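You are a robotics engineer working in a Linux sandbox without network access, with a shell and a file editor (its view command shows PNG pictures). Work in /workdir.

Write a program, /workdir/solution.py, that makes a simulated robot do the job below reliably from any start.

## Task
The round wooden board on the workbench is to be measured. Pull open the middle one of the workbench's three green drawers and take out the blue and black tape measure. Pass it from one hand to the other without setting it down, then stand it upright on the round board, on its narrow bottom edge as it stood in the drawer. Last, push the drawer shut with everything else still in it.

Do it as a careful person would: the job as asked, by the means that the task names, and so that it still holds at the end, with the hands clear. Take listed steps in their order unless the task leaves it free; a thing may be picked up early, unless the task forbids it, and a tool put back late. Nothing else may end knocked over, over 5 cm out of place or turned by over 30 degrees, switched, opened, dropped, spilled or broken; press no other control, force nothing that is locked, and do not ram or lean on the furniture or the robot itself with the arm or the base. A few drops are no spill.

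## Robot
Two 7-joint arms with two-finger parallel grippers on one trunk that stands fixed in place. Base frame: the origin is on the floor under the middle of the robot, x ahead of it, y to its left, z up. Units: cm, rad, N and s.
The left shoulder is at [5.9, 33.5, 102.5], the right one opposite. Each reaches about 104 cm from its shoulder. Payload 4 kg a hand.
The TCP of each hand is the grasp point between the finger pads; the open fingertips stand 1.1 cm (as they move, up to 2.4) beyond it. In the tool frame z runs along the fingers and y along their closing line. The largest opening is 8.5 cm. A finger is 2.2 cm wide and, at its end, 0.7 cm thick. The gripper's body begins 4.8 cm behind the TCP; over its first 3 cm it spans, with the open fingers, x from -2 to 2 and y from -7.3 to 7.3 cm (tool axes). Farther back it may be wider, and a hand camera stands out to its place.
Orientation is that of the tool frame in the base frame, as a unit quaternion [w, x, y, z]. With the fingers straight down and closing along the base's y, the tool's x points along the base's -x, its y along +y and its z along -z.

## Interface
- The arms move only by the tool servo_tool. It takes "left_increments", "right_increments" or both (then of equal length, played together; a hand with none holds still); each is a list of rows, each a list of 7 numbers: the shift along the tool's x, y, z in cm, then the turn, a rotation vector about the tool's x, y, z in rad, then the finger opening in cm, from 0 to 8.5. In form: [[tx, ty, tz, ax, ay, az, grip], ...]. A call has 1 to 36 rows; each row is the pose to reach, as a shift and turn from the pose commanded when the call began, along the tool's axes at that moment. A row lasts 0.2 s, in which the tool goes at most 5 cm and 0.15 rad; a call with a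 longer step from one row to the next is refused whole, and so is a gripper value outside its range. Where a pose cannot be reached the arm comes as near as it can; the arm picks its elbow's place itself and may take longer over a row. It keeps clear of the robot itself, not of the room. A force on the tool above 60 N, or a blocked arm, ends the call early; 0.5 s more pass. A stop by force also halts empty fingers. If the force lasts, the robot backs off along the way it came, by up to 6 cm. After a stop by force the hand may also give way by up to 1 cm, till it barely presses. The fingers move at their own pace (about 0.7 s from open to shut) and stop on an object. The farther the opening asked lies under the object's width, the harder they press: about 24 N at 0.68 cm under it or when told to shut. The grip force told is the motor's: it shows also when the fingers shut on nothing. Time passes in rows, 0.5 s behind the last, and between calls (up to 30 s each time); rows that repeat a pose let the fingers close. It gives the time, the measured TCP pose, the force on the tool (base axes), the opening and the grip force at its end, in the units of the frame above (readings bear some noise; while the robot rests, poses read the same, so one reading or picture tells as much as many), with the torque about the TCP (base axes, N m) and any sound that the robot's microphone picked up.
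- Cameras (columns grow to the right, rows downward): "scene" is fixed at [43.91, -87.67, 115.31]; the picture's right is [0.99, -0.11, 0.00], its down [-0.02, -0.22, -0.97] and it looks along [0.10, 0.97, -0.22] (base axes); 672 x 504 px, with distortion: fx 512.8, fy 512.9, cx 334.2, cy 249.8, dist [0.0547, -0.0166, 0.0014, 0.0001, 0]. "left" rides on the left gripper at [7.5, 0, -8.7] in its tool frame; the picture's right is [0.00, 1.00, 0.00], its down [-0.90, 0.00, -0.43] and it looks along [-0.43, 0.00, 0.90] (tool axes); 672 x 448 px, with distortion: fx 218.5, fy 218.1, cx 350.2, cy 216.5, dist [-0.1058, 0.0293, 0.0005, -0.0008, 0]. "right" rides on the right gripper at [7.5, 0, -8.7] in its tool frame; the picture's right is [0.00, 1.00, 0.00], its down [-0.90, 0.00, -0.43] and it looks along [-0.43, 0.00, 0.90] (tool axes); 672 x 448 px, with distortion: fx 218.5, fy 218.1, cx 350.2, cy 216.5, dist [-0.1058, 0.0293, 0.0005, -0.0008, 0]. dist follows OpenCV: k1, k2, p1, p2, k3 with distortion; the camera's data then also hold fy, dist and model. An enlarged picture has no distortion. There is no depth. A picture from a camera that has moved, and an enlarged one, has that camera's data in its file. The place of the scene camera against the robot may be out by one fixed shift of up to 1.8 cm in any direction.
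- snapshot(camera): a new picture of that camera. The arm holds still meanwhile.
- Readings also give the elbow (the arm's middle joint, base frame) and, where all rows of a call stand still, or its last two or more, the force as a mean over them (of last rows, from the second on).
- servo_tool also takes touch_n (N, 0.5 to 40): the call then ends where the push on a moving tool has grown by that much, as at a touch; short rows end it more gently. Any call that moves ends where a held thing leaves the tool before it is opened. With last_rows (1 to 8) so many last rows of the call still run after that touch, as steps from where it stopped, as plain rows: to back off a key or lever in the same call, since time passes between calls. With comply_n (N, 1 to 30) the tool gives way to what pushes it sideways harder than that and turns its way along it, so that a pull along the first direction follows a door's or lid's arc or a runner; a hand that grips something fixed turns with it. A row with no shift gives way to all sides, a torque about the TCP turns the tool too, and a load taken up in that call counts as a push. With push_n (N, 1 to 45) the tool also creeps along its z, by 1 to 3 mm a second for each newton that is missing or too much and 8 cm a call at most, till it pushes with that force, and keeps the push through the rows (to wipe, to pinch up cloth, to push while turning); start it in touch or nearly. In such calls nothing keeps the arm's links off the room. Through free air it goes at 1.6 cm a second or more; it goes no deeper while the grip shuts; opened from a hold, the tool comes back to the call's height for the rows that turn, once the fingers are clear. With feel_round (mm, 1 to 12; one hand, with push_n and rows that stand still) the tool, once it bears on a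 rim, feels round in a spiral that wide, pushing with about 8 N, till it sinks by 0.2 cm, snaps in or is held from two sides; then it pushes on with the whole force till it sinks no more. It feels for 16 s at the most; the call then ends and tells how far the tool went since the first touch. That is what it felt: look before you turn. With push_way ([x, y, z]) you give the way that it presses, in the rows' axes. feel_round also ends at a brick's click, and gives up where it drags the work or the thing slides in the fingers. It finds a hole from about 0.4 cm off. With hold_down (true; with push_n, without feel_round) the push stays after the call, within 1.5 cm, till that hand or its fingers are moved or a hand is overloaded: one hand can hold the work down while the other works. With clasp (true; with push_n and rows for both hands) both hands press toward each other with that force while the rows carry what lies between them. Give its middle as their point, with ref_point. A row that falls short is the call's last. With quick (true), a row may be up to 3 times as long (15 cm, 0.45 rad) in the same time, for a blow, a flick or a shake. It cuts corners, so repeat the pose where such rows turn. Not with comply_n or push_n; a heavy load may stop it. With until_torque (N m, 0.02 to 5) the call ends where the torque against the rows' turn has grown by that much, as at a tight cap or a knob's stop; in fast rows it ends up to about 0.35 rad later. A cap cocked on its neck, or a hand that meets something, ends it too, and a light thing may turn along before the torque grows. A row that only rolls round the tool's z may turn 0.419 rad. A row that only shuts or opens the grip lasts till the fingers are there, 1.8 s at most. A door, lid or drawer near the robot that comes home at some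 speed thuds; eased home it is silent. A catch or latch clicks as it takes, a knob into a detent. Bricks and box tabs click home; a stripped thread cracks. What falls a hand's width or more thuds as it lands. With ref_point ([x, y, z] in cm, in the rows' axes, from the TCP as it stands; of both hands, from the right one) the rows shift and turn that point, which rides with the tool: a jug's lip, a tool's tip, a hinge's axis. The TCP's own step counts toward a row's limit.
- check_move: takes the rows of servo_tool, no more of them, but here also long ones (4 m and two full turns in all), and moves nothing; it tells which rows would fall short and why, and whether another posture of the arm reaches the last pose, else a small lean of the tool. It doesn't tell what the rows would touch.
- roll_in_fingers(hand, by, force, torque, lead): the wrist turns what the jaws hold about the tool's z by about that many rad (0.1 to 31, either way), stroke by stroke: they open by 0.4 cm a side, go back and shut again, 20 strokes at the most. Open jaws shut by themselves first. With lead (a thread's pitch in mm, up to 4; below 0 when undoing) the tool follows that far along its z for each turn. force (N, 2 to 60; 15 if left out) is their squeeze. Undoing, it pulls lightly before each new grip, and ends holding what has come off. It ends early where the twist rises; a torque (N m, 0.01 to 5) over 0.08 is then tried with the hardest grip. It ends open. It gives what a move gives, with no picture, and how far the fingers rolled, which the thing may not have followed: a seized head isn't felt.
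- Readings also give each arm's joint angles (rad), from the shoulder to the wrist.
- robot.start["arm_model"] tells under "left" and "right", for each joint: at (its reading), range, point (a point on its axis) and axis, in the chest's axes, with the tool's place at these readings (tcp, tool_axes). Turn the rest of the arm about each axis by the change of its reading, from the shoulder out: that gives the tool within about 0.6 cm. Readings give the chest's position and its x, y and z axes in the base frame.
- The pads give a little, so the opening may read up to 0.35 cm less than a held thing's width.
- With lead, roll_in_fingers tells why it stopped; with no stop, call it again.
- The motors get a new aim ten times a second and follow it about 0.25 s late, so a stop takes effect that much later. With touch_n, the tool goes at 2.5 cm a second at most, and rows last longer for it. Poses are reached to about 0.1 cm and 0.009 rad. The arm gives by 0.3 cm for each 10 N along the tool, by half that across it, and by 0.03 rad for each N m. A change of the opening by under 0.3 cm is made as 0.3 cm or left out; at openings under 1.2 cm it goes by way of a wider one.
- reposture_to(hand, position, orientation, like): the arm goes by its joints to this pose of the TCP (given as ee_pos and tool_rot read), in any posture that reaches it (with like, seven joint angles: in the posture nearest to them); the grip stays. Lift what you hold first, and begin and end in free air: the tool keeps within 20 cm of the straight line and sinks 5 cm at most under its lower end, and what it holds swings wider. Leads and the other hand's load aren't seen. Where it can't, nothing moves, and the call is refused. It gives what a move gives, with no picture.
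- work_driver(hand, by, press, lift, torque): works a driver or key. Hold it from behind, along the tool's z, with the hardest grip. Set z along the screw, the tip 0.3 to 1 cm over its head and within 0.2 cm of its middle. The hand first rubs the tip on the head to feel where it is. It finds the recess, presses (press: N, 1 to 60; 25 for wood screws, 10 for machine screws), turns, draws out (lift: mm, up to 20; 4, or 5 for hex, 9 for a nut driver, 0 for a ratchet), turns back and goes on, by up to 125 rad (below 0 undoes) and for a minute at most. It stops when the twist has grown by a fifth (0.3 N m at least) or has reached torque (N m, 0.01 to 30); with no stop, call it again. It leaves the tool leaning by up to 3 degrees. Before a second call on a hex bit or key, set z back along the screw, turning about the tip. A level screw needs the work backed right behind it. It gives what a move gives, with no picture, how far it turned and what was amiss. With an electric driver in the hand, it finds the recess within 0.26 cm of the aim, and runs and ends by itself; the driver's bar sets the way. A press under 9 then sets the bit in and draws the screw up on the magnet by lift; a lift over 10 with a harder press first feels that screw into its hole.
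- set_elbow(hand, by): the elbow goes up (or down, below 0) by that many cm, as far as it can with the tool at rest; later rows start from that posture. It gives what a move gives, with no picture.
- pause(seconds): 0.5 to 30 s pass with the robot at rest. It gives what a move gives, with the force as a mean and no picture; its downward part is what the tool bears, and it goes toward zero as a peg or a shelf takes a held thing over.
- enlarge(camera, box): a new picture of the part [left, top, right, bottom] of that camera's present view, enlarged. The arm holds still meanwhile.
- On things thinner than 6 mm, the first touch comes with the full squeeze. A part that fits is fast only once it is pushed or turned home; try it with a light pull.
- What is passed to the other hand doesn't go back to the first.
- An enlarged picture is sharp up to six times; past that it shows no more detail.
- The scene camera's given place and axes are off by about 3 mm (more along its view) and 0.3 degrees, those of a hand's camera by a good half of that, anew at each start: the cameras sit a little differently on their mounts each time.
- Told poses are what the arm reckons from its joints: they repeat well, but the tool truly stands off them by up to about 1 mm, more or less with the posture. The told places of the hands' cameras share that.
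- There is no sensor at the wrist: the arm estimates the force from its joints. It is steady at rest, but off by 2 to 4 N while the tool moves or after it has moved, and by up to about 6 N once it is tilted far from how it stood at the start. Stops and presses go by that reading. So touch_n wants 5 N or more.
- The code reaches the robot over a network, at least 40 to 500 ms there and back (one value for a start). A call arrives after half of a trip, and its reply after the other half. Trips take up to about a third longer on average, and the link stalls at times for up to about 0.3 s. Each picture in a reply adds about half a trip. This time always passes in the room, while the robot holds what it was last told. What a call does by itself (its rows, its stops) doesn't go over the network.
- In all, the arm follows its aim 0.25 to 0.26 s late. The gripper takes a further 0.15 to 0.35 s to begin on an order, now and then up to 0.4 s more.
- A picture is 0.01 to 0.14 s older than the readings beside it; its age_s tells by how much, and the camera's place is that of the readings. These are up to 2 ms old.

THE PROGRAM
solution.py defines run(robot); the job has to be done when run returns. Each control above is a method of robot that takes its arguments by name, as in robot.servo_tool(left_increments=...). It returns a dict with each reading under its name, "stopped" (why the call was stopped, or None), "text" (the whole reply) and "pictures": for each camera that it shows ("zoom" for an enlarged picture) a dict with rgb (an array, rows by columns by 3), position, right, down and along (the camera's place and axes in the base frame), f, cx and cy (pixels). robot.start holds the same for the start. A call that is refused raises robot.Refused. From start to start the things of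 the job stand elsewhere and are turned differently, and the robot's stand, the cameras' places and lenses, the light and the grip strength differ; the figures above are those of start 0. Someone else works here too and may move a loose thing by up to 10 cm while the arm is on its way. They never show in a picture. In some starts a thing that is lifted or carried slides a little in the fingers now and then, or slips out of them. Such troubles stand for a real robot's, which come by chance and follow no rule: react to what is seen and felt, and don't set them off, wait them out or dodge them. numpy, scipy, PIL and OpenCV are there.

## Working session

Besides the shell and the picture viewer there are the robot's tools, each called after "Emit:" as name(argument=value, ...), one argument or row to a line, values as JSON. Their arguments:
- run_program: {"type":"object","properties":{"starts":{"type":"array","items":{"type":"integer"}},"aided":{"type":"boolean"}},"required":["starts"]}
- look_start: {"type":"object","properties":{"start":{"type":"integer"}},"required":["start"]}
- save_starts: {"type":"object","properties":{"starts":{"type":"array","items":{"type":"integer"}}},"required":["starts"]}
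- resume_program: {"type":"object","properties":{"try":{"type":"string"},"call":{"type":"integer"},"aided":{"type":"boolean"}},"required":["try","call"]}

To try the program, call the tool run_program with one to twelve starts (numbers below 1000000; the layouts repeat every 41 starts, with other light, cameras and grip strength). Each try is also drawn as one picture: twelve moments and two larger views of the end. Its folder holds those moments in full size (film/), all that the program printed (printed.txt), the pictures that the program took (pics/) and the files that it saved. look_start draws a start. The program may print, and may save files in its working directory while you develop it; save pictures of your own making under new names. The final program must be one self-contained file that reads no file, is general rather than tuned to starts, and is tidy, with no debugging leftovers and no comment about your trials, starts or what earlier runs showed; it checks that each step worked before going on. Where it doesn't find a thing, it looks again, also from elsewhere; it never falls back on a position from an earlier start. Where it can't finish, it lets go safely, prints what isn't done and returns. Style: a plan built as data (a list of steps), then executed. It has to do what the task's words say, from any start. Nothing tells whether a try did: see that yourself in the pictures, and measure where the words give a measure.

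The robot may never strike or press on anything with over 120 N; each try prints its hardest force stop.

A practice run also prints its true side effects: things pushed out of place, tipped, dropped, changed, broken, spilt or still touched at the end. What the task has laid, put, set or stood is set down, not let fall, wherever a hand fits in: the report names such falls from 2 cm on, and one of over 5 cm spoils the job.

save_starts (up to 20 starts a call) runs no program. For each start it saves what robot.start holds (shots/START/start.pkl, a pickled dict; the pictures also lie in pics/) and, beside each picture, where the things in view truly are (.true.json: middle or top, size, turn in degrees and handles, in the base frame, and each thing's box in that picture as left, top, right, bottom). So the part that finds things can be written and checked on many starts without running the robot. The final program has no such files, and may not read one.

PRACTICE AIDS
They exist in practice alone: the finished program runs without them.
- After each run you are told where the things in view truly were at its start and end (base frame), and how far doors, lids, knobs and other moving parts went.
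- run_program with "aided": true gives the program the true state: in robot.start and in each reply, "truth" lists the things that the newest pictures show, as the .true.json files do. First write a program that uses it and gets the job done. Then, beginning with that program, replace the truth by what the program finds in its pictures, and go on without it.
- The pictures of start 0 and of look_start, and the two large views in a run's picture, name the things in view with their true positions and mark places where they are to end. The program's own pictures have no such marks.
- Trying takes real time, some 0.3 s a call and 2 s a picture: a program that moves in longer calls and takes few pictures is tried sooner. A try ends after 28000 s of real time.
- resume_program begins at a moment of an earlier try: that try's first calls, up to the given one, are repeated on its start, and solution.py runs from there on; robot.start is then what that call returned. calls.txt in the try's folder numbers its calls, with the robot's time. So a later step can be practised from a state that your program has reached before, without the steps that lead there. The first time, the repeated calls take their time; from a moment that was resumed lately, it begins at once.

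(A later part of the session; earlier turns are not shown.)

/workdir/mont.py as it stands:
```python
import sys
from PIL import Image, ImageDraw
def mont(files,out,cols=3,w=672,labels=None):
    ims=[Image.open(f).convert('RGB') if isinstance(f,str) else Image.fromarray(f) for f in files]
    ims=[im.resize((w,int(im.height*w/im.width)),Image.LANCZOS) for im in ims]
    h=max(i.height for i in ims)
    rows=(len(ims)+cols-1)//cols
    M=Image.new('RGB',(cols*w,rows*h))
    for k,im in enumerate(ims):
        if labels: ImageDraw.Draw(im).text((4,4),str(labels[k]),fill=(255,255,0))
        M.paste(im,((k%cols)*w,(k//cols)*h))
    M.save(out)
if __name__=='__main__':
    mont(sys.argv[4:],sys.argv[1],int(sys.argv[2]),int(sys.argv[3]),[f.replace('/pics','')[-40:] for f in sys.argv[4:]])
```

```bash
cd /workdir; cat dev/b_shapes.py; cat dev/c_vision.py
```

```text
# ---------------------------------------------------------------- shapes of the furniture, the hands and the tape measure

BENCH_TOP, BENCH_EDGE, BENCH_HALF = 85.0, 0.7, 65.0
HANDLE_HEIGHT, HANDLE_SPACING = 72.5, 37.2
DRAWER_FLOOR, DRAWER_RIM, PANEL_TOP = 68.6, 77.3, 80.0
BOARD_RADIUS, BOARD_TOP = 9.9, 87.0
BENCH = [((BENCH_EDGE, -BENCH_HALF, 81), (70, BENCH_HALF, BENCH_TOP)), ((3.4, -58, 0), (70, 58, 81))]
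DRAWER = [((3.4, -18.5, 66), (5.2, 18.5, PANEL_TOP)), ((5.2, -17.1, 67), (6.2, 17.1, DRAWER_RIM)),
          ((5.2, 15.9, 67), (38, 17.1, DRAWER_RIM)), ((5.2, -17.1, 67), (38, -15.9, DRAWER_RIM)),
          ((5.2, -17.1, 67), (38, 17.1, DRAWER_FLOOR))]
DRAWER_CONTENTS = ((6.2, -15.9, DRAWER_FLOOR), (38, 15.9, 72.0))
BENCH_CLUTTER = ((24, -BENCH_HALF, BENCH_TOP), (70, BENCH_HALF, 93))
NEIGHBOURS = [((-90, 69, 0), (70, 130, 121)), ((-130, -170, 0), (70, -112, 190))]
TRUNK = [((-16, -45, 0), (16, 45, 74)), ((-9, -3, 74), (-3, 3, 175))]

CAMERA = aimed((7.5, 0, -8.7), (-0.431, 0, 0.902), Y)
FINGERTIP = 2.3
TAPE_WIDTH, TAPE_FOOT, REEL_RADIUS = 3.2, 3.4, 2.7
TAPE_OUTLINE = [(-3.1, -3.4), (3.4, -3.4), (3.7, -3.1), (3.7, -0.8), (3.4, 0.8), (2.95, 2.0), (2.1, 2.8), (1.2, 3.2),
                (0, 3.3), (-1.1, 3.1), (-2.15, 2.5), (-2.95, 1.6), (-3.35, 0.3), (-3.45, -0.9), (-3.45, -3.0)]


def prism(outline, axis, low, high):
    """The corners of a convex outline drawn out along one axis."""
    return np.vstack([np.insert(np.array(outline, float), axis, end, axis=1) for end in (low, high)])


def rectangle(left, right, bottom, top):
    return [(left, bottom), (right, bottom), (right, top), (left, top)]


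def circle(radius, corners):
    angles = np.arange(corners) * 2 * np.pi / corners
    return radius * np.column_stack([np.cos(angles), np.sin(angles)])


class Solid:
    """A body made of prisms, with points along all their edges."""

    def __init__(self, parts):
        self.parts = parts
        self.planes = [np.unique(ConvexHull(part).equations.round(5), axis=0) for part in parts]
        edges = []
        for part in parts:
            near, far = np.split(part, 2)
            edges += [*zip(near, far), *zip(near, np.roll(near, 1, 0)), *zip(far, np.roll(far, 1, 0))]
        self.points = np.vstack([np.linspace(a, b, int(np.linalg.norm(b - a) / 0.45) + 1, endpoint=False)
                                 for a, b in edges])

    def distance(self, points):
        return np.min([(points @ planes[:, :3].T + planes[:, 3]).max(-1) for planes in self.planes], axis=0)


@lru_cache(maxsize=None)
def fingers(opening):
    """The two fingers with their links, in the tool frame."""
    y = opening / 2
    z = np.sqrt(5.75 ** 2 - (y - 0.57) ** 2) - 4.4
    knuckle = (6.2 + 0.17 * y, -6.9 - 0.45 * y)
    parts = [prism([(y, z + 1.05), (y + 0.65, z + 1.05), (y + 1.1, z + 0.3), (y + 1.1, z - 2.7), (y, z - 2.7)], 0, -1.15, 1.15),
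             prism([(y, z - 2.7), (y + 1.15, z - 2.7), (y + 2.95, z - 3.7), (y + 3.2, z - 4.5), (y, z - 4.5)], 0, -1.55, 1.55),
             prism([(y, z - 4.5), (y + 3.2, z - 4.5), knuckle, (knuckle[0] - 0.4, -9.5), (0.8, -9.5), (0.8, -7.5)], 0, -1.95, 1.95)]
    return Solid(parts + [part * (1, -1, 1) for part in parts])


PALM = Solid([prism([(-2.2, -4.8), (2.2, -4.8), (4.0, -8), (3.7, -10.2), (-3.7, -10.2), (-4.0, -8)], 0, -1.5, 1.5),
              prism(circle(3.9, 10), 2, -22, -10.2),
              prism(rectangle(-5.3, -3.1, -12.1, -8.3), 1, -1.7, 1.7),
              prism([(6.35, -9.4), (8.7, -8.4), (9.75, -10.6), (7.6, -11.6), (3.5, -12.8), (3.5, -11.4)], 1, -1.3, 1.3),
              prism(rectangle(3.3, 7.8, -16.6, -13.8), 1, -4.5, 4.5)])

CASE = prism(TAPE_OUTLINE, 1, -1.4, 1.4)
REELS = {side: prism(circle(REEL_RADIUS, 20), 1, 1.4 * side, 1.55 * side) for side in (-1, 1)}
BADGES = {-1: prism(rectangle(-2.0, 2.0, -1.2, 1.15), 1, -1.55, -1.56), 1: prism(rectangle(-1.1, 1.1, -2.1, 2.3), 1, 1.6, 1.65)}
BUTTON = prism([(1.45, 3.1), (1.6, 3.4), (2.05, 3.35), (2.9, 2.5), (2.85, 2.15)], 1, -0.65, 0.65)
TAPE = Solid([CASE, *REELS.values(), BUTTON])


# ---------------------------------------------------------------- seeing

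class View:
    """A picture with its camera; `blockers` are the corners of convex bodies that may hide things in it."""

    def __init__(self, picture, blockers=()):
        self.rgb = picture["rgb"].astype(np.float32)
        self.place = np.array(picture["position"], float)
        self.axes = np.array([picture["right"], picture["down"], picture["along"]], float)
        self.focal = np.array([picture["f"], picture.get("fy", picture["f"])], float)
        self.centre = np.array([picture["cx"], picture["cy"]], float)
        self.lens = np.array(picture.get("dist", np.zeros(5)), float)
        self.clear = np.ones(self.rgb.shape[:2], np.float32)
        for corners in blockers:
            pixels = self.pixels(corners)
            pixels = pixels[np.isfinite(pixels[:, 0])]
            if len(pixels) > 2:
                fill(self.clear, pixels, 0)
        self.clear = cv2.erode(self.clear, np.ones((5, 5), np.uint8))

    def pixels(self, points):
        local = (points - self.place) @ self.axes.T
        ahead = local[..., 2] > 0.3 * np.linalg.norm(local, axis=-1)
        x, y = np.moveaxis(local[..., :2] / np.where(ahead, local[..., 2], np.nan)[..., None], -1, 0)
        k1, k2, p1, p2, k3 = self.lens
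        r = x * x + y * y
        radial = 1 + r * (k1 + r * (k2 + r * k3))
        bent = np.stack([x * radial + 2 * p1 * x * y + p2 * (r + 2 * x * x),
                         y * radial + 2 * p2 * x * y + p1 * (r + 2 * y * y)], -1)
        return bent * self.focal + self.centre

    def at_height(self, pixel, height):
        """Where the ray through a pixel meets a level plane."""
        matrix = np.array([[self.focal[0], 0, self.centre[0]], [0, self.focal[1], self.centre[1]], [0, 0, 1]])
        straight = cv2.undistortPoints(np.array([[pixel]], float), matrix, self.lens)[0, 0]
        ray = np.append(straight, 1) @ self.axes
        return self.place + ray * (height - self.place[2]) / min(ray[2], -1e-3)

    def sample(self, layer, points):
        """The values of an image layer at points in space; nan where they are out of sight."""
        where = np.nan_to_num(np.moveaxis(self.pixels(points), -1, 0)[::-1], nan=-9)
        return np.where(map_coordinates(self.clear, where, order=1) > 0.99, map_coordinates(layer, where, order=1), np.nan)

    def smooth(self, sigma):
        return np.moveaxis(cv2.GaussianBlur(self.rgb, (0, 0), sigma), -1, 0)


def fill(image, pixels, value):
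    hull = cv2.convexHull(np.round(np.clip(pixels, -2000, 3000) * 16).astype(np.int32))
    cv2.fillConvexPoly(image, hull, value, cv2.LINE_8, 4)


def ramp(values, low, high):
    return np.clip((values - low) / (high - low), 0, 1)


def climb(score, steps, evaluations=250):
    """The offsets from zero that give the best score, and that score."""
    steps = np.array(steps, float)
    best = np.zeros(len(steps))
    for size in (1.0, 0.4):
        found = minimize(lambda x: -score(x * steps), best, method="Nelder-Mead",
                         options={"initial_simplex": best + size * np.eye(len(steps) + 1, len(steps), -1),
                                  "maxfev": evaluations // 2, "xatol": 0.02, "fatol": np.inf})
        best = found.x
    return best * steps, -found.fun


def level_grid(xs, ys, height):
    return np.stack(np.broadcast_arrays(xs[:, None], ys[None, :], height), -1).astype(float)


def sight_bench(views):
    """A rough bench frame from the outline of its bright wooden top, or None."""
    cells = np.arange(-150.0, 151.0)
    votes = []
    for view in views:
        red, green, blue = view.smooth(1.5)
        warmth = view.sample((red + green) / 2 - blue, level_grid(cells, cells, BENCH_TOP))
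        near = np.linalg.norm(level_grid(cells, cells, BENCH_TOP) - view.place, axis=-1) < 4 * (view.place[2] - BENCH_TOP)
        wood = np.percentile(((red + green) / 2 - blue)[view.clear > 0], 95)
        votes.append(np.where(near, np.nan_to_num(2 * ramp(warmth, 0.45 * wood, 0.7 * wood) - 1), 0))
    seen = np.clip(np.sum(votes, 0), -1, 1).astype(np.float32)
    half, deep, rim = int(BENCH_HALF), 18, 12
    outline = -np.ones((rim + deep, 2 * (half + rim)), np.float32)
    outline[rim:, rim:-rim] = 1
    best, frame = 0.25 * outline.size, None
    for heading in np.arange(-100, 101, 1.5):
        turned = cv2.warpAffine(seen, cv2.getRotationMatrix2D((150, 150), -heading, 1), seen.shape)
        match = cv2.matchTemplate(turned[155:], outline, cv2.TM_CCORR)
        row, column = np.unravel_index(match.argmax(), match.shape)
        if match[row, column] > best:
            best = match[row, column]
            frame = turn(Z, heading) @ pose((row + 4.5 + rim - BENCH_EDGE, column - 150.5 + rim + half, 0))
    return frame


def marks(start, end, bright_side=(0, 0, 0)):
    """Points along an edge with its bright side, or along a bright bar: rows of point, direction and bright side."""
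    points = np.linspace(start, end, int(np.clip(np.linalg.norm(np.subtract(end, start)) * 2, 5, 50)))
    return np.stack(np.broadcast_arrays(points, unit(np.subtract(end, start)), np.array(bright_side, float)), 1)


def handle_marks(y):
    return np.vstack([marks((0, y - 4.5, HANDLE_HEIGHT), (0, y + 4.5, HANDLE_HEIGHT))]
                     + [marks((0.8, y + end, HANDLE_HEIGHT), (3, y + end, HANDLE_HEIGHT))[k:k + 1].repeat(2, 0)
                        for end in (-5.4, 5.4) for k in range(5)])


HANDLE_MARKS = [handle_marks(y) for y in (0, -HANDLE_SPACING, HANDLE_SPACING)]
BENCH_MARKS = np.vstack([marks((BENCH_EDGE, -55, BENCH_TOP), (BENCH_EDGE, 55, BENCH_TOP), X), *HANDLE_MARKS])
DRAWER_MARKS = np.vstack([HANDLE_MARKS[0], marks((3.4, -17, PANEL_TOP), (3.4, 17, PANEL_TOP), X),
                          marks((6, 17.1, DRAWER_RIM), (19, 17.1, DRAWER_RIM), -Y),
                          marks((6, -17.1, DRAWER_RIM), (19, -17.1, DRAWER_RIM), Y)])


def contrast(view, light, frame, rows, width):
    """How well the marks, placed by a frame, stand out in a picture: 0 to 1 for each, nan where unseen."""
    points = carry(frame, rows[:, 0])
    along, bright = rows[:, 1] @ frame[:3, :3].T, rows[:, 2] @ frame[:3, :3].T
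    across = unit(np.cross(along, points - view.place))
    bar = ~bright.any(1)
    across *= np.where(bar, 0.7 + width, width * np.sign((across * bright).sum(1)))[:, None]
    middle, ahead, behind = view.sample(light, np.stack([points, points + across, points - across]))
    return np.tanh(np.where(bar, middle - np.maximum(ahead, behind), ahead - behind))


def log_light(view, sigma):
    return np.log(view.smooth(sigma).mean(0) + 8)


def fit_marks(views, frame, rows, span_x, span_y):
    """The frame near the given one that lays the marks best onto the pictures."""
    def score(lights, width, trial):
        return sum(np.nansum(contrast(view, light, trial, rows, width)) for view, light in zip(views, lights))

    lights = [log_light(view, 1.5) for view in views]
    shifts = product(np.arange(-span_x, span_x + 0.1, 0.5), np.arange(-span_y, span_y + 0.1, 0.5))
    frame = max((frame @ flat(x, y, 0) for x, y in shifts), key=lambda trial: score(lights, 0.7, trial))
    for sigma, width, step in ((1.5, 0.7, 0.7), (0.8, 0.25, 0.2)):
        lights = [log_light(view, sigma) for view in views]
        frame = frame @ flat(*climb(lambda d: score(lights, width, frame @ flat(*d)), [step] * 3, 160)[0])
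    return frame


def marks_show(views, frame, rows):
    """The mean contrast of the marks in the view that shows them best; 0 if none shows most of them."""
    values = [contrast(view, log_light(view, 0.8), frame, rows, 0.4) for view in views]
    return max([np.nanmean(v) for v in values if np.isfinite(v).mean() > 0.6], default=0.0)


def sight_board(view, bench):
    """The middle of the round board's top, found as a disc that is redder than the bench round it, or None."""
    cell = 0.4
    grid = carry(bench, level_grid(np.arange(-6, 72, cell), np.arange(-BENCH_HALF, BENCH_HALF, cell), BOARD_TOP))
    red, green, blue = view.smooth(0.8)
    redness = view.sample(np.where(red > 45, (red - green) / (red + green + blue + 1), np.nan), grid)
    on_bench = view.sample(red, grid) > 0.5 * np.percentile(red, 90)
    if on_bench.sum() < 2000:
        return None
    plain = np.nanmedian(redness[on_bench])
    reddish = np.nan_to_num(2 * ramp(redness, plain + 0.012, plain + 0.04) - 1) * on_bench
    reach = int(13 / cell)
    radius = cell * np.hypot(*np.mgrid[-reach:reach + 1, -reach:reach + 1])
    inside, around = (cv2.filter2D(reddish, -1, zone / zone.sum(), borderType=cv2.BORDER_CONSTANT)
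                      for zone in (radius < BOARD_RADIUS, (radius > BOARD_RADIUS) & (radius < 12.5)))
    best = np.unravel_index((inside - 0.5 * around).argmax(), inside.shape)
    return grid[best] if inside[best] > 0.45 and around[best] < -0.1 else None


def blueness(view):
    red, green, blue = view.smooth(0.7)
    return ramp((blue - red) / (red + green + blue + 25), 0.07, 0.17)


class TapeMatch:
    """Scores poses of the tape measure by drawing it into a picture and comparing the colours."""

    def __init__(self, view, near):
        self.view = view
        middle = np.nan_to_num(view.pixels(near), nan=-999)
        reach = 9 * view.focal[0] / ((near - view.place) @ view.axes[2])
        size = np.array(view.clear.shape[::-1])
        self.corner, end = (np.clip(middle + side * abs(reach), 0, size).astype(int) for side in (-1, 1))
        self.window = np.s_[self.corner[1]:end[1], self.corner[0]:end[0]]
        self.scale = 200 / max(2 * abs(reach), 1)
        red, green, blue = view.smooth(0.7)
        light = red + green + blue
        wood = ramp((red - blue) / (light + 25), 0.07, 0.13)
        bright = ramp(light / np.percentile(light, 90), 0.18, 0.34)
        glaring = ramp(light / np.percentile(light, 90), 0.6, 0.8)
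        is_blue = blueness(view)
        other = np.maximum(wood * bright, glaring) * (1 - is_blue)
        dark = 1 - is_blue - other
        gains = [dark - other - is_blue, 3 * is_blue - other, 1 - 2 * is_blue, is_blue, np.ones_like(dark)]
        self.empty = min(end - self.corner) < 8
        if not self.empty:
            self.case, self.blue, self.badge, self.is_blue, self.clear = (
                cv2.resize((gain * view.clear)[self.window], None, fx=self.scale, fy=self.scale,
                           interpolation=cv2.INTER_AREA if self.scale < 1 else cv2.INTER_LINEAR) for gain in gains)

    def draw(self, T):
        """An image of the tape measure at a pose: 1 for the case, 2 for blue parts, 3 for the label or the clip."""
        eye = carry(inv(T), self.view.place)
        side = 1 if eye[1] > 0 else -1
        parts = [(REELS[-side], 2), (CASE, 1)]
        parts.insert(2 if (eye - BUTTON.mean(0)) @ (0.65, 0, 0.76) > 0 else 0, (BUTTON, 2))
        parts += [(REELS[side], 2), (BADGES[side], 3)] if abs(eye[1]) > 1.55 else []
        parts.insert(0, (REELS[side], 2))
        image = np.zeros(self.case.shape, np.uint8)
        pixels = self.view.pixels(carry(T, np.vstack([corners for corners, _ in parts])))
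        pixels = np.nan_to_num((pixels - self.corner + 0.5) * self.scale - 0.5, nan=-99)
        for corners, kind in parts:
            fill(image, pixels[:len(corners)], kind)
            pixels = pixels[len(corners):]
        return image

    def score(self, T):
        if self.empty:
            return 0.0
        image = self.draw(T)
        return float(self.case[image == 1].sum() + self.blue[image == 2].sum() + 0.5 * self.badge[image == 3].sum())

    def agreement(self, T):
        """The share of the drawn case that looks like it, and the overlap of drawn and seen blue."""
        if self.empty:
            return 0.0, 0.0
        image = self.draw(T)
        near = cv2.dilate(image, np.ones((15, 15), np.uint8)) > 0
        case = (1 + self.case[image == 1].sum() / (self.clear[image == 1].sum() + 50)) / 2
        blue = 2 * self.is_blue[image == 2].sum() / (self.clear[image == 2].sum() + self.is_blue[near].sum() + 20)
        return float(case), float(blue)


def fit_standing(matches, T):
    """Shift and turn a resting tape measure on its support till it fits the pictures best."""
    def moved(d):
        return pose(T[:3, 3] + (d[0], d[1], 0), turn(Z, d[2])[:3, :3] @ T[:3, :3])

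    offsets, score = climb(lambda d: sum(match.score(moved(d)) for match in matches), (0.5, 0.5, 8))
    return moved(offsets), score


def fit_held(match, T):
    """Slide and turn a held tape measure between the pads till it fits the picture best."""
    def moved(base, d):
        return base @ pose((d[0], 0, d[1])) @ turn(Y, d[2])

    slides = np.arange(-2.4, 2.5, 0.6)
    T = max((moved(T, (x, z, 0)) for x, z in product(slides, slides)), key=match.score)
    T = max((moved(T, (0, 0, angle)) for angle in np.arange(-80, 81, 8)), key=match.score)
    return moved(T, climb(lambda d: match.score(moved(T, d)), (0.3, 0.3, 5))[0])


RESTING = [(np.eye(4), TAPE_FOOT), (turn(X, 90), TAPE_WIDTH / 2), (turn(X, -90), TAPE_WIDTH / 2)]


def sight_tape(view, support):
    """The pose of the tape measure at rest, or None; support(point) gives the height of what lies under a point."""
    blue = cv2.GaussianBlur(blueness(view) * view.clear, (0, 0), view.focal[0] / 25)
    for _ in range(3):
        row, column = np.unravel_index(blue.argmax(), blue.shape)
        if blue[row, column] < 0.02:
            return None
        cv2.circle(blue, (int(column), int(row)), int(view.focal[0] / 5), 0, -1)
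        for level in (DRAWER_FLOOR, BENCH_TOP, BOARD_TOP):
            near = view.at_height((column, row), level + 4)
            if support(near) != level:
                continue
            match = TapeMatch(view, near)
            fits = []
            for attitude, height in RESTING:
                shifts = product((-2.4, -1.2, 0, 1.2, 2.4), (-2.4, -1.2, 0, 1.2, 2.4), range(0, 360, 30))
                trials = sorted((flat(near[0] + x, near[1] + y, heading, level + height) @ attitude
                                 for x, y, heading in shifts), key=match.score)
                T = fit_standing([match], trials[-1])[0]
                fits += [fit_standing([match], T @ inv(attitude) @ turn(Z, angle) @ attitude) for angle in (0, 90, 180, 270)]
            T = max(fits, key=lambda fit: fit[1])[0]
            case, blue_share = match.agreement(T)
            if case > 0.75 and blue_share > 0.35:
                return T
    return None
```

```bash
cd /workdir; cat dev/bot.py; cat t.py; cat dev/viz.py; cat solution.py | head -150
```

```text
import pickle
class Bot:
    def __init__(s,robot):
        s.r=robot; s.last=robot.start; s.n=0; s.arm={h:Arm(robot.start,h) for h in HANDS}
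        s.grip={h:8.5 for h in HANDS}
    def call(s,name,**kw):
        s.n+=1
        if s.n>150: raise RuntimeError('budget')
        r=getattr(s.r,name)(**kw)
        if 'left_ee_pos' in r: s.last=r
        return r
    def pose(s,h):
        w,x,y,z=s.last[h+'_tool_rot']; return pose(s.last[h+'_ee_pos'],Rotation.from_quat([x,y,z,w]).as_matrix())
    def move(s,h,T=None,grip=None,v=4.,w=.12,hold=0,say=False,**kw):
        T0=s.pose(h); T=T0 if T is None else T
        if grip is not None: s.grip[h]=grip
        d,a=gap(T0,T); n=min(36-hold,max(1,int(np.ceil(max(d/v,a/w)))))
        rows=[[*map(float,D[:3,3]),*map(float,Rotation.from_matrix(D[:3,:3]).as_rotvec()),s.grip[h]] for D in inv(T0)@between(T0,T,np.arange(1,n+1)/n)]
        r=s.call('servo_tool',**{h+'_increments':rows+[rows[-1]]*hold},**kw)
        d,a=gap(s.pose(h),T)
        if say or ((d>.5 or a>.03) and not kw): print('MISS',round(d,2),round(a,3),r['stopped'],[l for l in r['text'].split('\n') if not l.startswith(('left_','right_','chest'))])
        return r
    def repo(s,h,T,sw=0):
        q0=np.array(s.last[h+'_joint angles']); Q=s.arm[h].postures(T,[sw]); q=Q[np.argmin(np.abs(Q-q0).sum(1))]
        x,y,z,w=Rotation.from_matrix(T[:3,:3]).as_quat(); t=s.last['t']
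        r=s.call('reposture_to',hand=h,position=T[:3,3].tolist(),orientation=[float(w),float(x),float(y),float(z)],like=q.tolist())
        print('repo',np.round(q-q0,2),np.round(q-r[h+'_joint angles'],2),r['t']-t,[l for l in r['text'].split('\n') if not l.startswith(('left_','right_','chest'))])
    def swing(s,h,q,n):
        q0=np.array(s.last[h+'_joint angles'])
        for k in range(1,n+1):
            qk=q0+(q-q0)*k/n; T=s.arm[h].forward(qk[None])[0][0]
            x,y,z,w=Rotation.from_matrix(T[:3,:3]).as_quat(); t=s.last['t']
            r=s.call('reposture_to',hand=h,position=T[:3,3].tolist(),orientation=[float(w),float(x),float(y),float(z)],like=qk.tolist())
            print('swing',np.round((q-q0)/n,2),np.round(qk-r[h+'_joint angles'],2),round(r['t']-t,1))
CAM=aimed((7.5,0,-8.7),(-0.4314,0,0.9022),Y)
import pickle,json,os,time,sys
from prog import *
np.set_printoptions(precision=2,suppress=True,linewidth=200)
def tp(s,h):
    w,x,y,z=s[h+'_tool_rot']; return pose(s[h+'_ee_pos'],Rotation.from_quat([x,y,z,w]).as_matrix())
for i in range(41):
    s=pickle.load(open(f'shots/{i}/start.pkl','rb')); t=time.time()
    bl=[carry(tp(s,h),p) for h in HANDS for p in fingers(8.5).parts+PALM.parts[:1]]
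    V=[View(s['pictures'][h],bl) for h in HANDS]
    B=sight_bench(V)
    if B is None: print(i,None); continue
    B2=fit_marks(V,B,BENCH_MARKS,1.5,5)
    f=f'shots/{i}/pics/000_left.true.json'; tr=''
    f2=f.replace('left','right')
    if os.path.exists(f):
        d=[t for t in json.load(open(f))['things']+json.load(open(f2))['things'] if t['name']=='measuring drawer'][0]; T=flat(*d['handles'][0][:2],heading_of(-np.array(d['axis'])))
        tr=[np.r_[(inv(T)@b)[:2,3],heading_of((inv(T)@b)[:3,0])] for b in (B,B2)]
    else: tr=np.r_[B2[:2,3],heading_of(B2[:3,0])]
    print(i,*tr,np.array([marks_show(V,B2,m) for m in HANDLE_MARKS]),[None if b is None else b[:2].round(1).tolist() for b in [sight_board(v,B2) for v in V]],round(time.time()-t,1))
import numpy as np, cv2, json, pickle, glob
from PIL import Image
def load(f):
    c=json.load(open(f.replace('.png','.json'))); c={k:(np.array(v) if isinstance(v,list) else v) for k,v in c.items()}
    c['rgb']=np.array(Image.open(f).convert('RGB')); return c
def KD(c):
    K=np.array([[c['f'],0,c['cx']],[0,c.get('fy',c['f']),c['cy']],[0,0,1.]]); d=np.array(c.get('dist',np.zeros(5)),float); return K,d
def proj(c,P):
    P=np.atleast_2d(np.asarray(P,float)); R=np.array([c['right'],c['down'],c['along']]); K,d=KD(c)
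    return cv2.projectPoints((P-c['position'])@R.T,np.zeros(3),np.zeros(3),K,d)[0].reshape(-1,2)
def ray(c,px):
    K,d=KD(c); n=cv2.undistortPointsIter(np.array(px,float).reshape(-1,1,2),K,d,None,None,(3,40,1e-8)).reshape(-1,2)
    v=np.c_[n,np.ones(len(n))]@np.array([c['right'],c['down'],c['along']]); return v/np.linalg.norm(v,axis=1,keepdims=True)
def onplane(c,px,axis,val):
    d=ray(c,px); t=(val-c['position'][axis])/d[:,axis]; return c['position']+d*t[:,None]
def tri(obs):
    A=np.zeros((3,3));b=np.zeros(3)
    for c,px in obs:
        d=ray(c,px)[0]; M=np.eye(3)-np.outer(d,d); A+=M; b+=M@c['position']
    return np.linalg.solve(A,b)
def boxedges(lo,hi):
    E=[]
    for ax in range(3):
        o=[a for a in range(3) if a!=ax]
        for i in (lo,hi):
            for j in (lo,hi):
                p=np.zeros(3);p[o[0]]=i[o[0]];p[o[1]]=j[o[1]];q=p.copy();p[ax]=lo[ax];q[ax]=hi[ax];E.append((p,q))
    return E
def draw(c,edges,s=2,col=(255,0,0),im=None,gamma=0.7):
    if im is None:
        im=cv2.resize((255*(c['rgb']/255.)**gamma).astype(np.uint8),None,fx=s,fy=s,interpolation=cv2.INTER_CUBIC)
    for p,q in edges:
        P=np.linspace(p,q,40); ok=((P-c['position'])@c['along']>0.45*np.linalg.norm(P-c['position'],axis=1))
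        if ok.sum()<2: continue
        px=(proj(c,P[ok])+0.5)*s-0.5
        cv2.polylines(im,[np.round(px*16).astype(np.int32)],False,col,1,cv2.LINE_AA,4)
    return im
"""Take the tape measure from the middle drawer, pass it to the other hand, stand it on the round board, shut the drawer.

Lengths are in cm. The bench frame has its origin on the floor under the shut middle drawer's handle, x into the
bench and y along it to the left. The tape frame has its origin in the middle of the reel, x toward the blade's hook,
y across the case and z up.
"""
import itertools

import cv2
import numpy as np
from scipy.optimize import least_squares
from scipy.spatial.transform import Rotation

HANDS = ("left", "right")
OTHER = {"left": "right", "right": "left"}
X, Y, Z = np.eye(3)


class Failed(Exception):
    """A step that could not be done."""


# ---------------------------------------------------------------- poses (4 x 4 matrices)

def unit(v):
    v = np.asarray(v, float)
    return v / np.linalg.norm(v, axis=-1, keepdims=True)


def pose(position=(0, 0, 0), axes=None):
    T = np.eye(4)
    T[:3, 3] = position
    if axes is not None:
        T[:3, :3] = axes
    return T


def turn(axis, degrees):
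    return pose(axes=Rotation.from_rotvec(np.radians(degrees) * np.asarray(axis, float)).as_matrix())


def aimed(position, z, x):
    """The pose with this z axis and its x axis as near to the given one as it can be."""
    z = unit(z)
    x = unit(np.asarray(x, float) - z * np.dot(x, z))
    return pose(position, np.column_stack([x, np.cross(z, x), z]))


def flat(x, y, heading, z=0.0):
    return pose((x, y, z)) @ turn(Z, heading)


def heading_of(v):
    return float(np.degrees(np.arctan2(v[1], v[0])))


def inv(T):
    return np.linalg.inv(T)


def carry(T, points):
    return np.asarray(points, float) @ np.swapaxes(T[..., :3, :3], -1, -2) + (
        T[:3, 3] if T.ndim == 2 else T[..., None, :3, 3])


def backed(T, distance):
    return T @ pose((0, 0, -distance))


def raised(T, height):
    return pose((0, 0, height)) @ T


def gap(A, B):
    """Distance and angle (rad) between two poses."""
    D = inv(A) @ B
    return float(np.linalg.norm(D[:3, 3])), float(Rotation.from_matrix(D[:3, :3]).magnitude())


def between(A, B, shares):
    shares = np.asarray(shares, float)[:, None]
    twist = Rotation.from_matrix(A[:3, :3].T @ B[:3, :3]).as_rotvec()
    T = np.tile(A, (len(shares), 1, 1))
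    T[:, :3, :3] = A[:3, :3] @ Rotation.from_rotvec(shares * twist).as_matrix()
    T[:, :3, 3] += shares * (B[:3, 3] - A[:3, 3])
    return T


def box_distance(points, boxes):
    """Signed distance of points (..., 3) to the nearest of the boxes, each given as (low corner, high corner)."""
    nearest = np.full(points.shape[:-1], np.inf)
    for low, high in boxes:
        d = np.maximum(np.subtract(low, points), points - high)
        nearest = np.minimum(nearest, np.linalg.norm(np.maximum(d, 0), axis=-1) + np.minimum(d.max(-1), 0))
    return nearest


# ---------------------------------------------------------------- the arms

class Arm:
    """The kinematics of one arm, worked out for many postures at once."""

    def __init__(self, start, hand):
        model = start["arm_model"][hand]
        chest = pose(start["chest position"], np.array(start["chest axes"]).T)
        self.low, self.high = np.array(model["range"]).T
        self.points = carry(chest, model["point"])
        self.axes = unit(np.array(model["axis"]) @ chest[:3, :3].T)
        self.tool = chest @ aimed(model["tcp"], model["tool_axes"][2], model["tool_axes"][0])
        self.tool, self.points, self.axes = (a[0] for a in self.forward(-np.array([model["at"]])))
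        self.signs = np.sign(self.axes.sum(1))
        self.shoulder = self.points[1]
        self.upper, self.fore = np.linalg.norm(self.points[[3, 5]] - self.points[[1, 3]], axis=1)
        self.hand = np.linalg.norm(self.tool[:3, 3] - self.points[5])

    def forward(self, q):
        """Tool poses, joint places and joint axes for the joint angles q (n, 7)."""
        T = np.tile(np.eye(4), (len(q), 1, 1))
        points, axes = np.empty((2, len(q), 7, 3))
        for i, (point, axis) in enumerate(zip(self.points, self.axes)):
            R = T[:, :3, :3]
            points[:, i], axes[:, i] = R @ point + T[:, :3, 3], R @ axis
            K = np.cross(np.eye(3), axis)
            angle = q[:, i, None, None]
            T[:, :3, :3] = R @ (np.eye(3) + np.sin(angle) * K + (1 - np.cos(angle)) * (K @ K))
            T[:, :3, 3] = points[:, i] - T[:, :3, :3] @ point
        return T @ self.tool, points, axes

    def approach(self, q, goals, rounds):
        """Move each posture toward its goal pose with the least joint motion; also gives the miss that is left (m, rad)."""
        for left in range(rounds, -1, -1):
            T, points, axes = self.forward(q)
            D = goals[:, :3, :3] @ T[:, :3, :3].transpose(0, 2, 1)
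            twist = np.column_stack([D[:, 2, 1] - D[:, 1, 2], D[:, 0, 2] - D[:, 2, 0], D[:, 1, 0] - D[:, 0, 1]]) / 2
            miss = np.hstack([(goals[:, :3, 3] - T[:, :3, 3]) / 100, twist])
            if not left:
                return q, np.linalg.norm(miss, axis=1)
            Jt = np.concatenate([np.cross(axes, T[:, None, :3, 3] - points) / 100, axes], 2)
            step = (Jt @ np.linalg.solve(Jt.transpose(0, 2, 1) @ Jt + 1e-4 * np.eye(6), miss[..., None]))[..., 0]
            q = q + step / np.maximum(1, np.abs(step).max(1, keepdims=True) / 0.5)

    def postures(self, goal, swivels=np.arange(-75, 76, 15)):
        """Postures that reach a pose with the elbow swung by these angles from its highest place, wrist either way."""
        line = goal[:3, 3] - goal[:3, 2] * self.hand - self.shoulder
        span = np.linalg.norm(line)
        if not abs(self.upper - self.fore) + 5 < span < self.upper + self.fore - 0.5:
            return np.empty((0, 7))
        lift = np.arccos((self.upper ** 2 + span ** 2 - self.fore ** 2) / (2 * self.upper * span))
        bend = np.arccos((span ** 2 - self.upper ** 2 - self.fore ** 2) / (2 * self.upper * self.fore))
        base = Rotation.from_matrix(aimed((0, 0, 0), line, -Z)[:3, :3])
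```

```bash
cd /workdir; python3 mont.py m.png 3 640 shots/0/pics/000_scene.png shots/0/pics/000_left.png shots/0/pics/000_right.png shots/13/pics/000_scene.png shots/13/pics/000_left.png shots/13/pics/000_right.png shots/14/pics/000_scene.png shots/14/pics/000_left.png shots/14/pics/000_right.png shots/26/pics/000_scene.png shots/26/pics/000_left.png shots/26/pics/000_right.png; cat shots/13/pics/000_right.true.json | head -c 2500
```

```text
{"time_s": 0.0, "things": [{"name": "measuring drawer", "centre": [63.6, -52.2, 71.5], "handles": [[49.0, -37.7, 72.5]], "moves": "slides", "axis": [-0.71, 0.71, 0.0], "now": 0.0, "shut_open": [0.0, 32.0], "box": [362, 167, 405, 210]}, {"name": "cherry cheese board", "centre": [65.3, -77.6, 86.0], "size": [19.8, 19.8, 2.0], "yaw": -137.0, "tilt": 0, "foot_top_z": [85.0, 87.0], "box": [131, 248, 227, 314]}, {"name": "sanding disc", "centre": [78.7, -53.5, 85.6], "size": [5.2, 5.2, 0.1], "yaw": -127.0, "tilt": 180, "foot_top_z": [85.6, 85.7], "box": [302, 327, 326, 343]}]}
```

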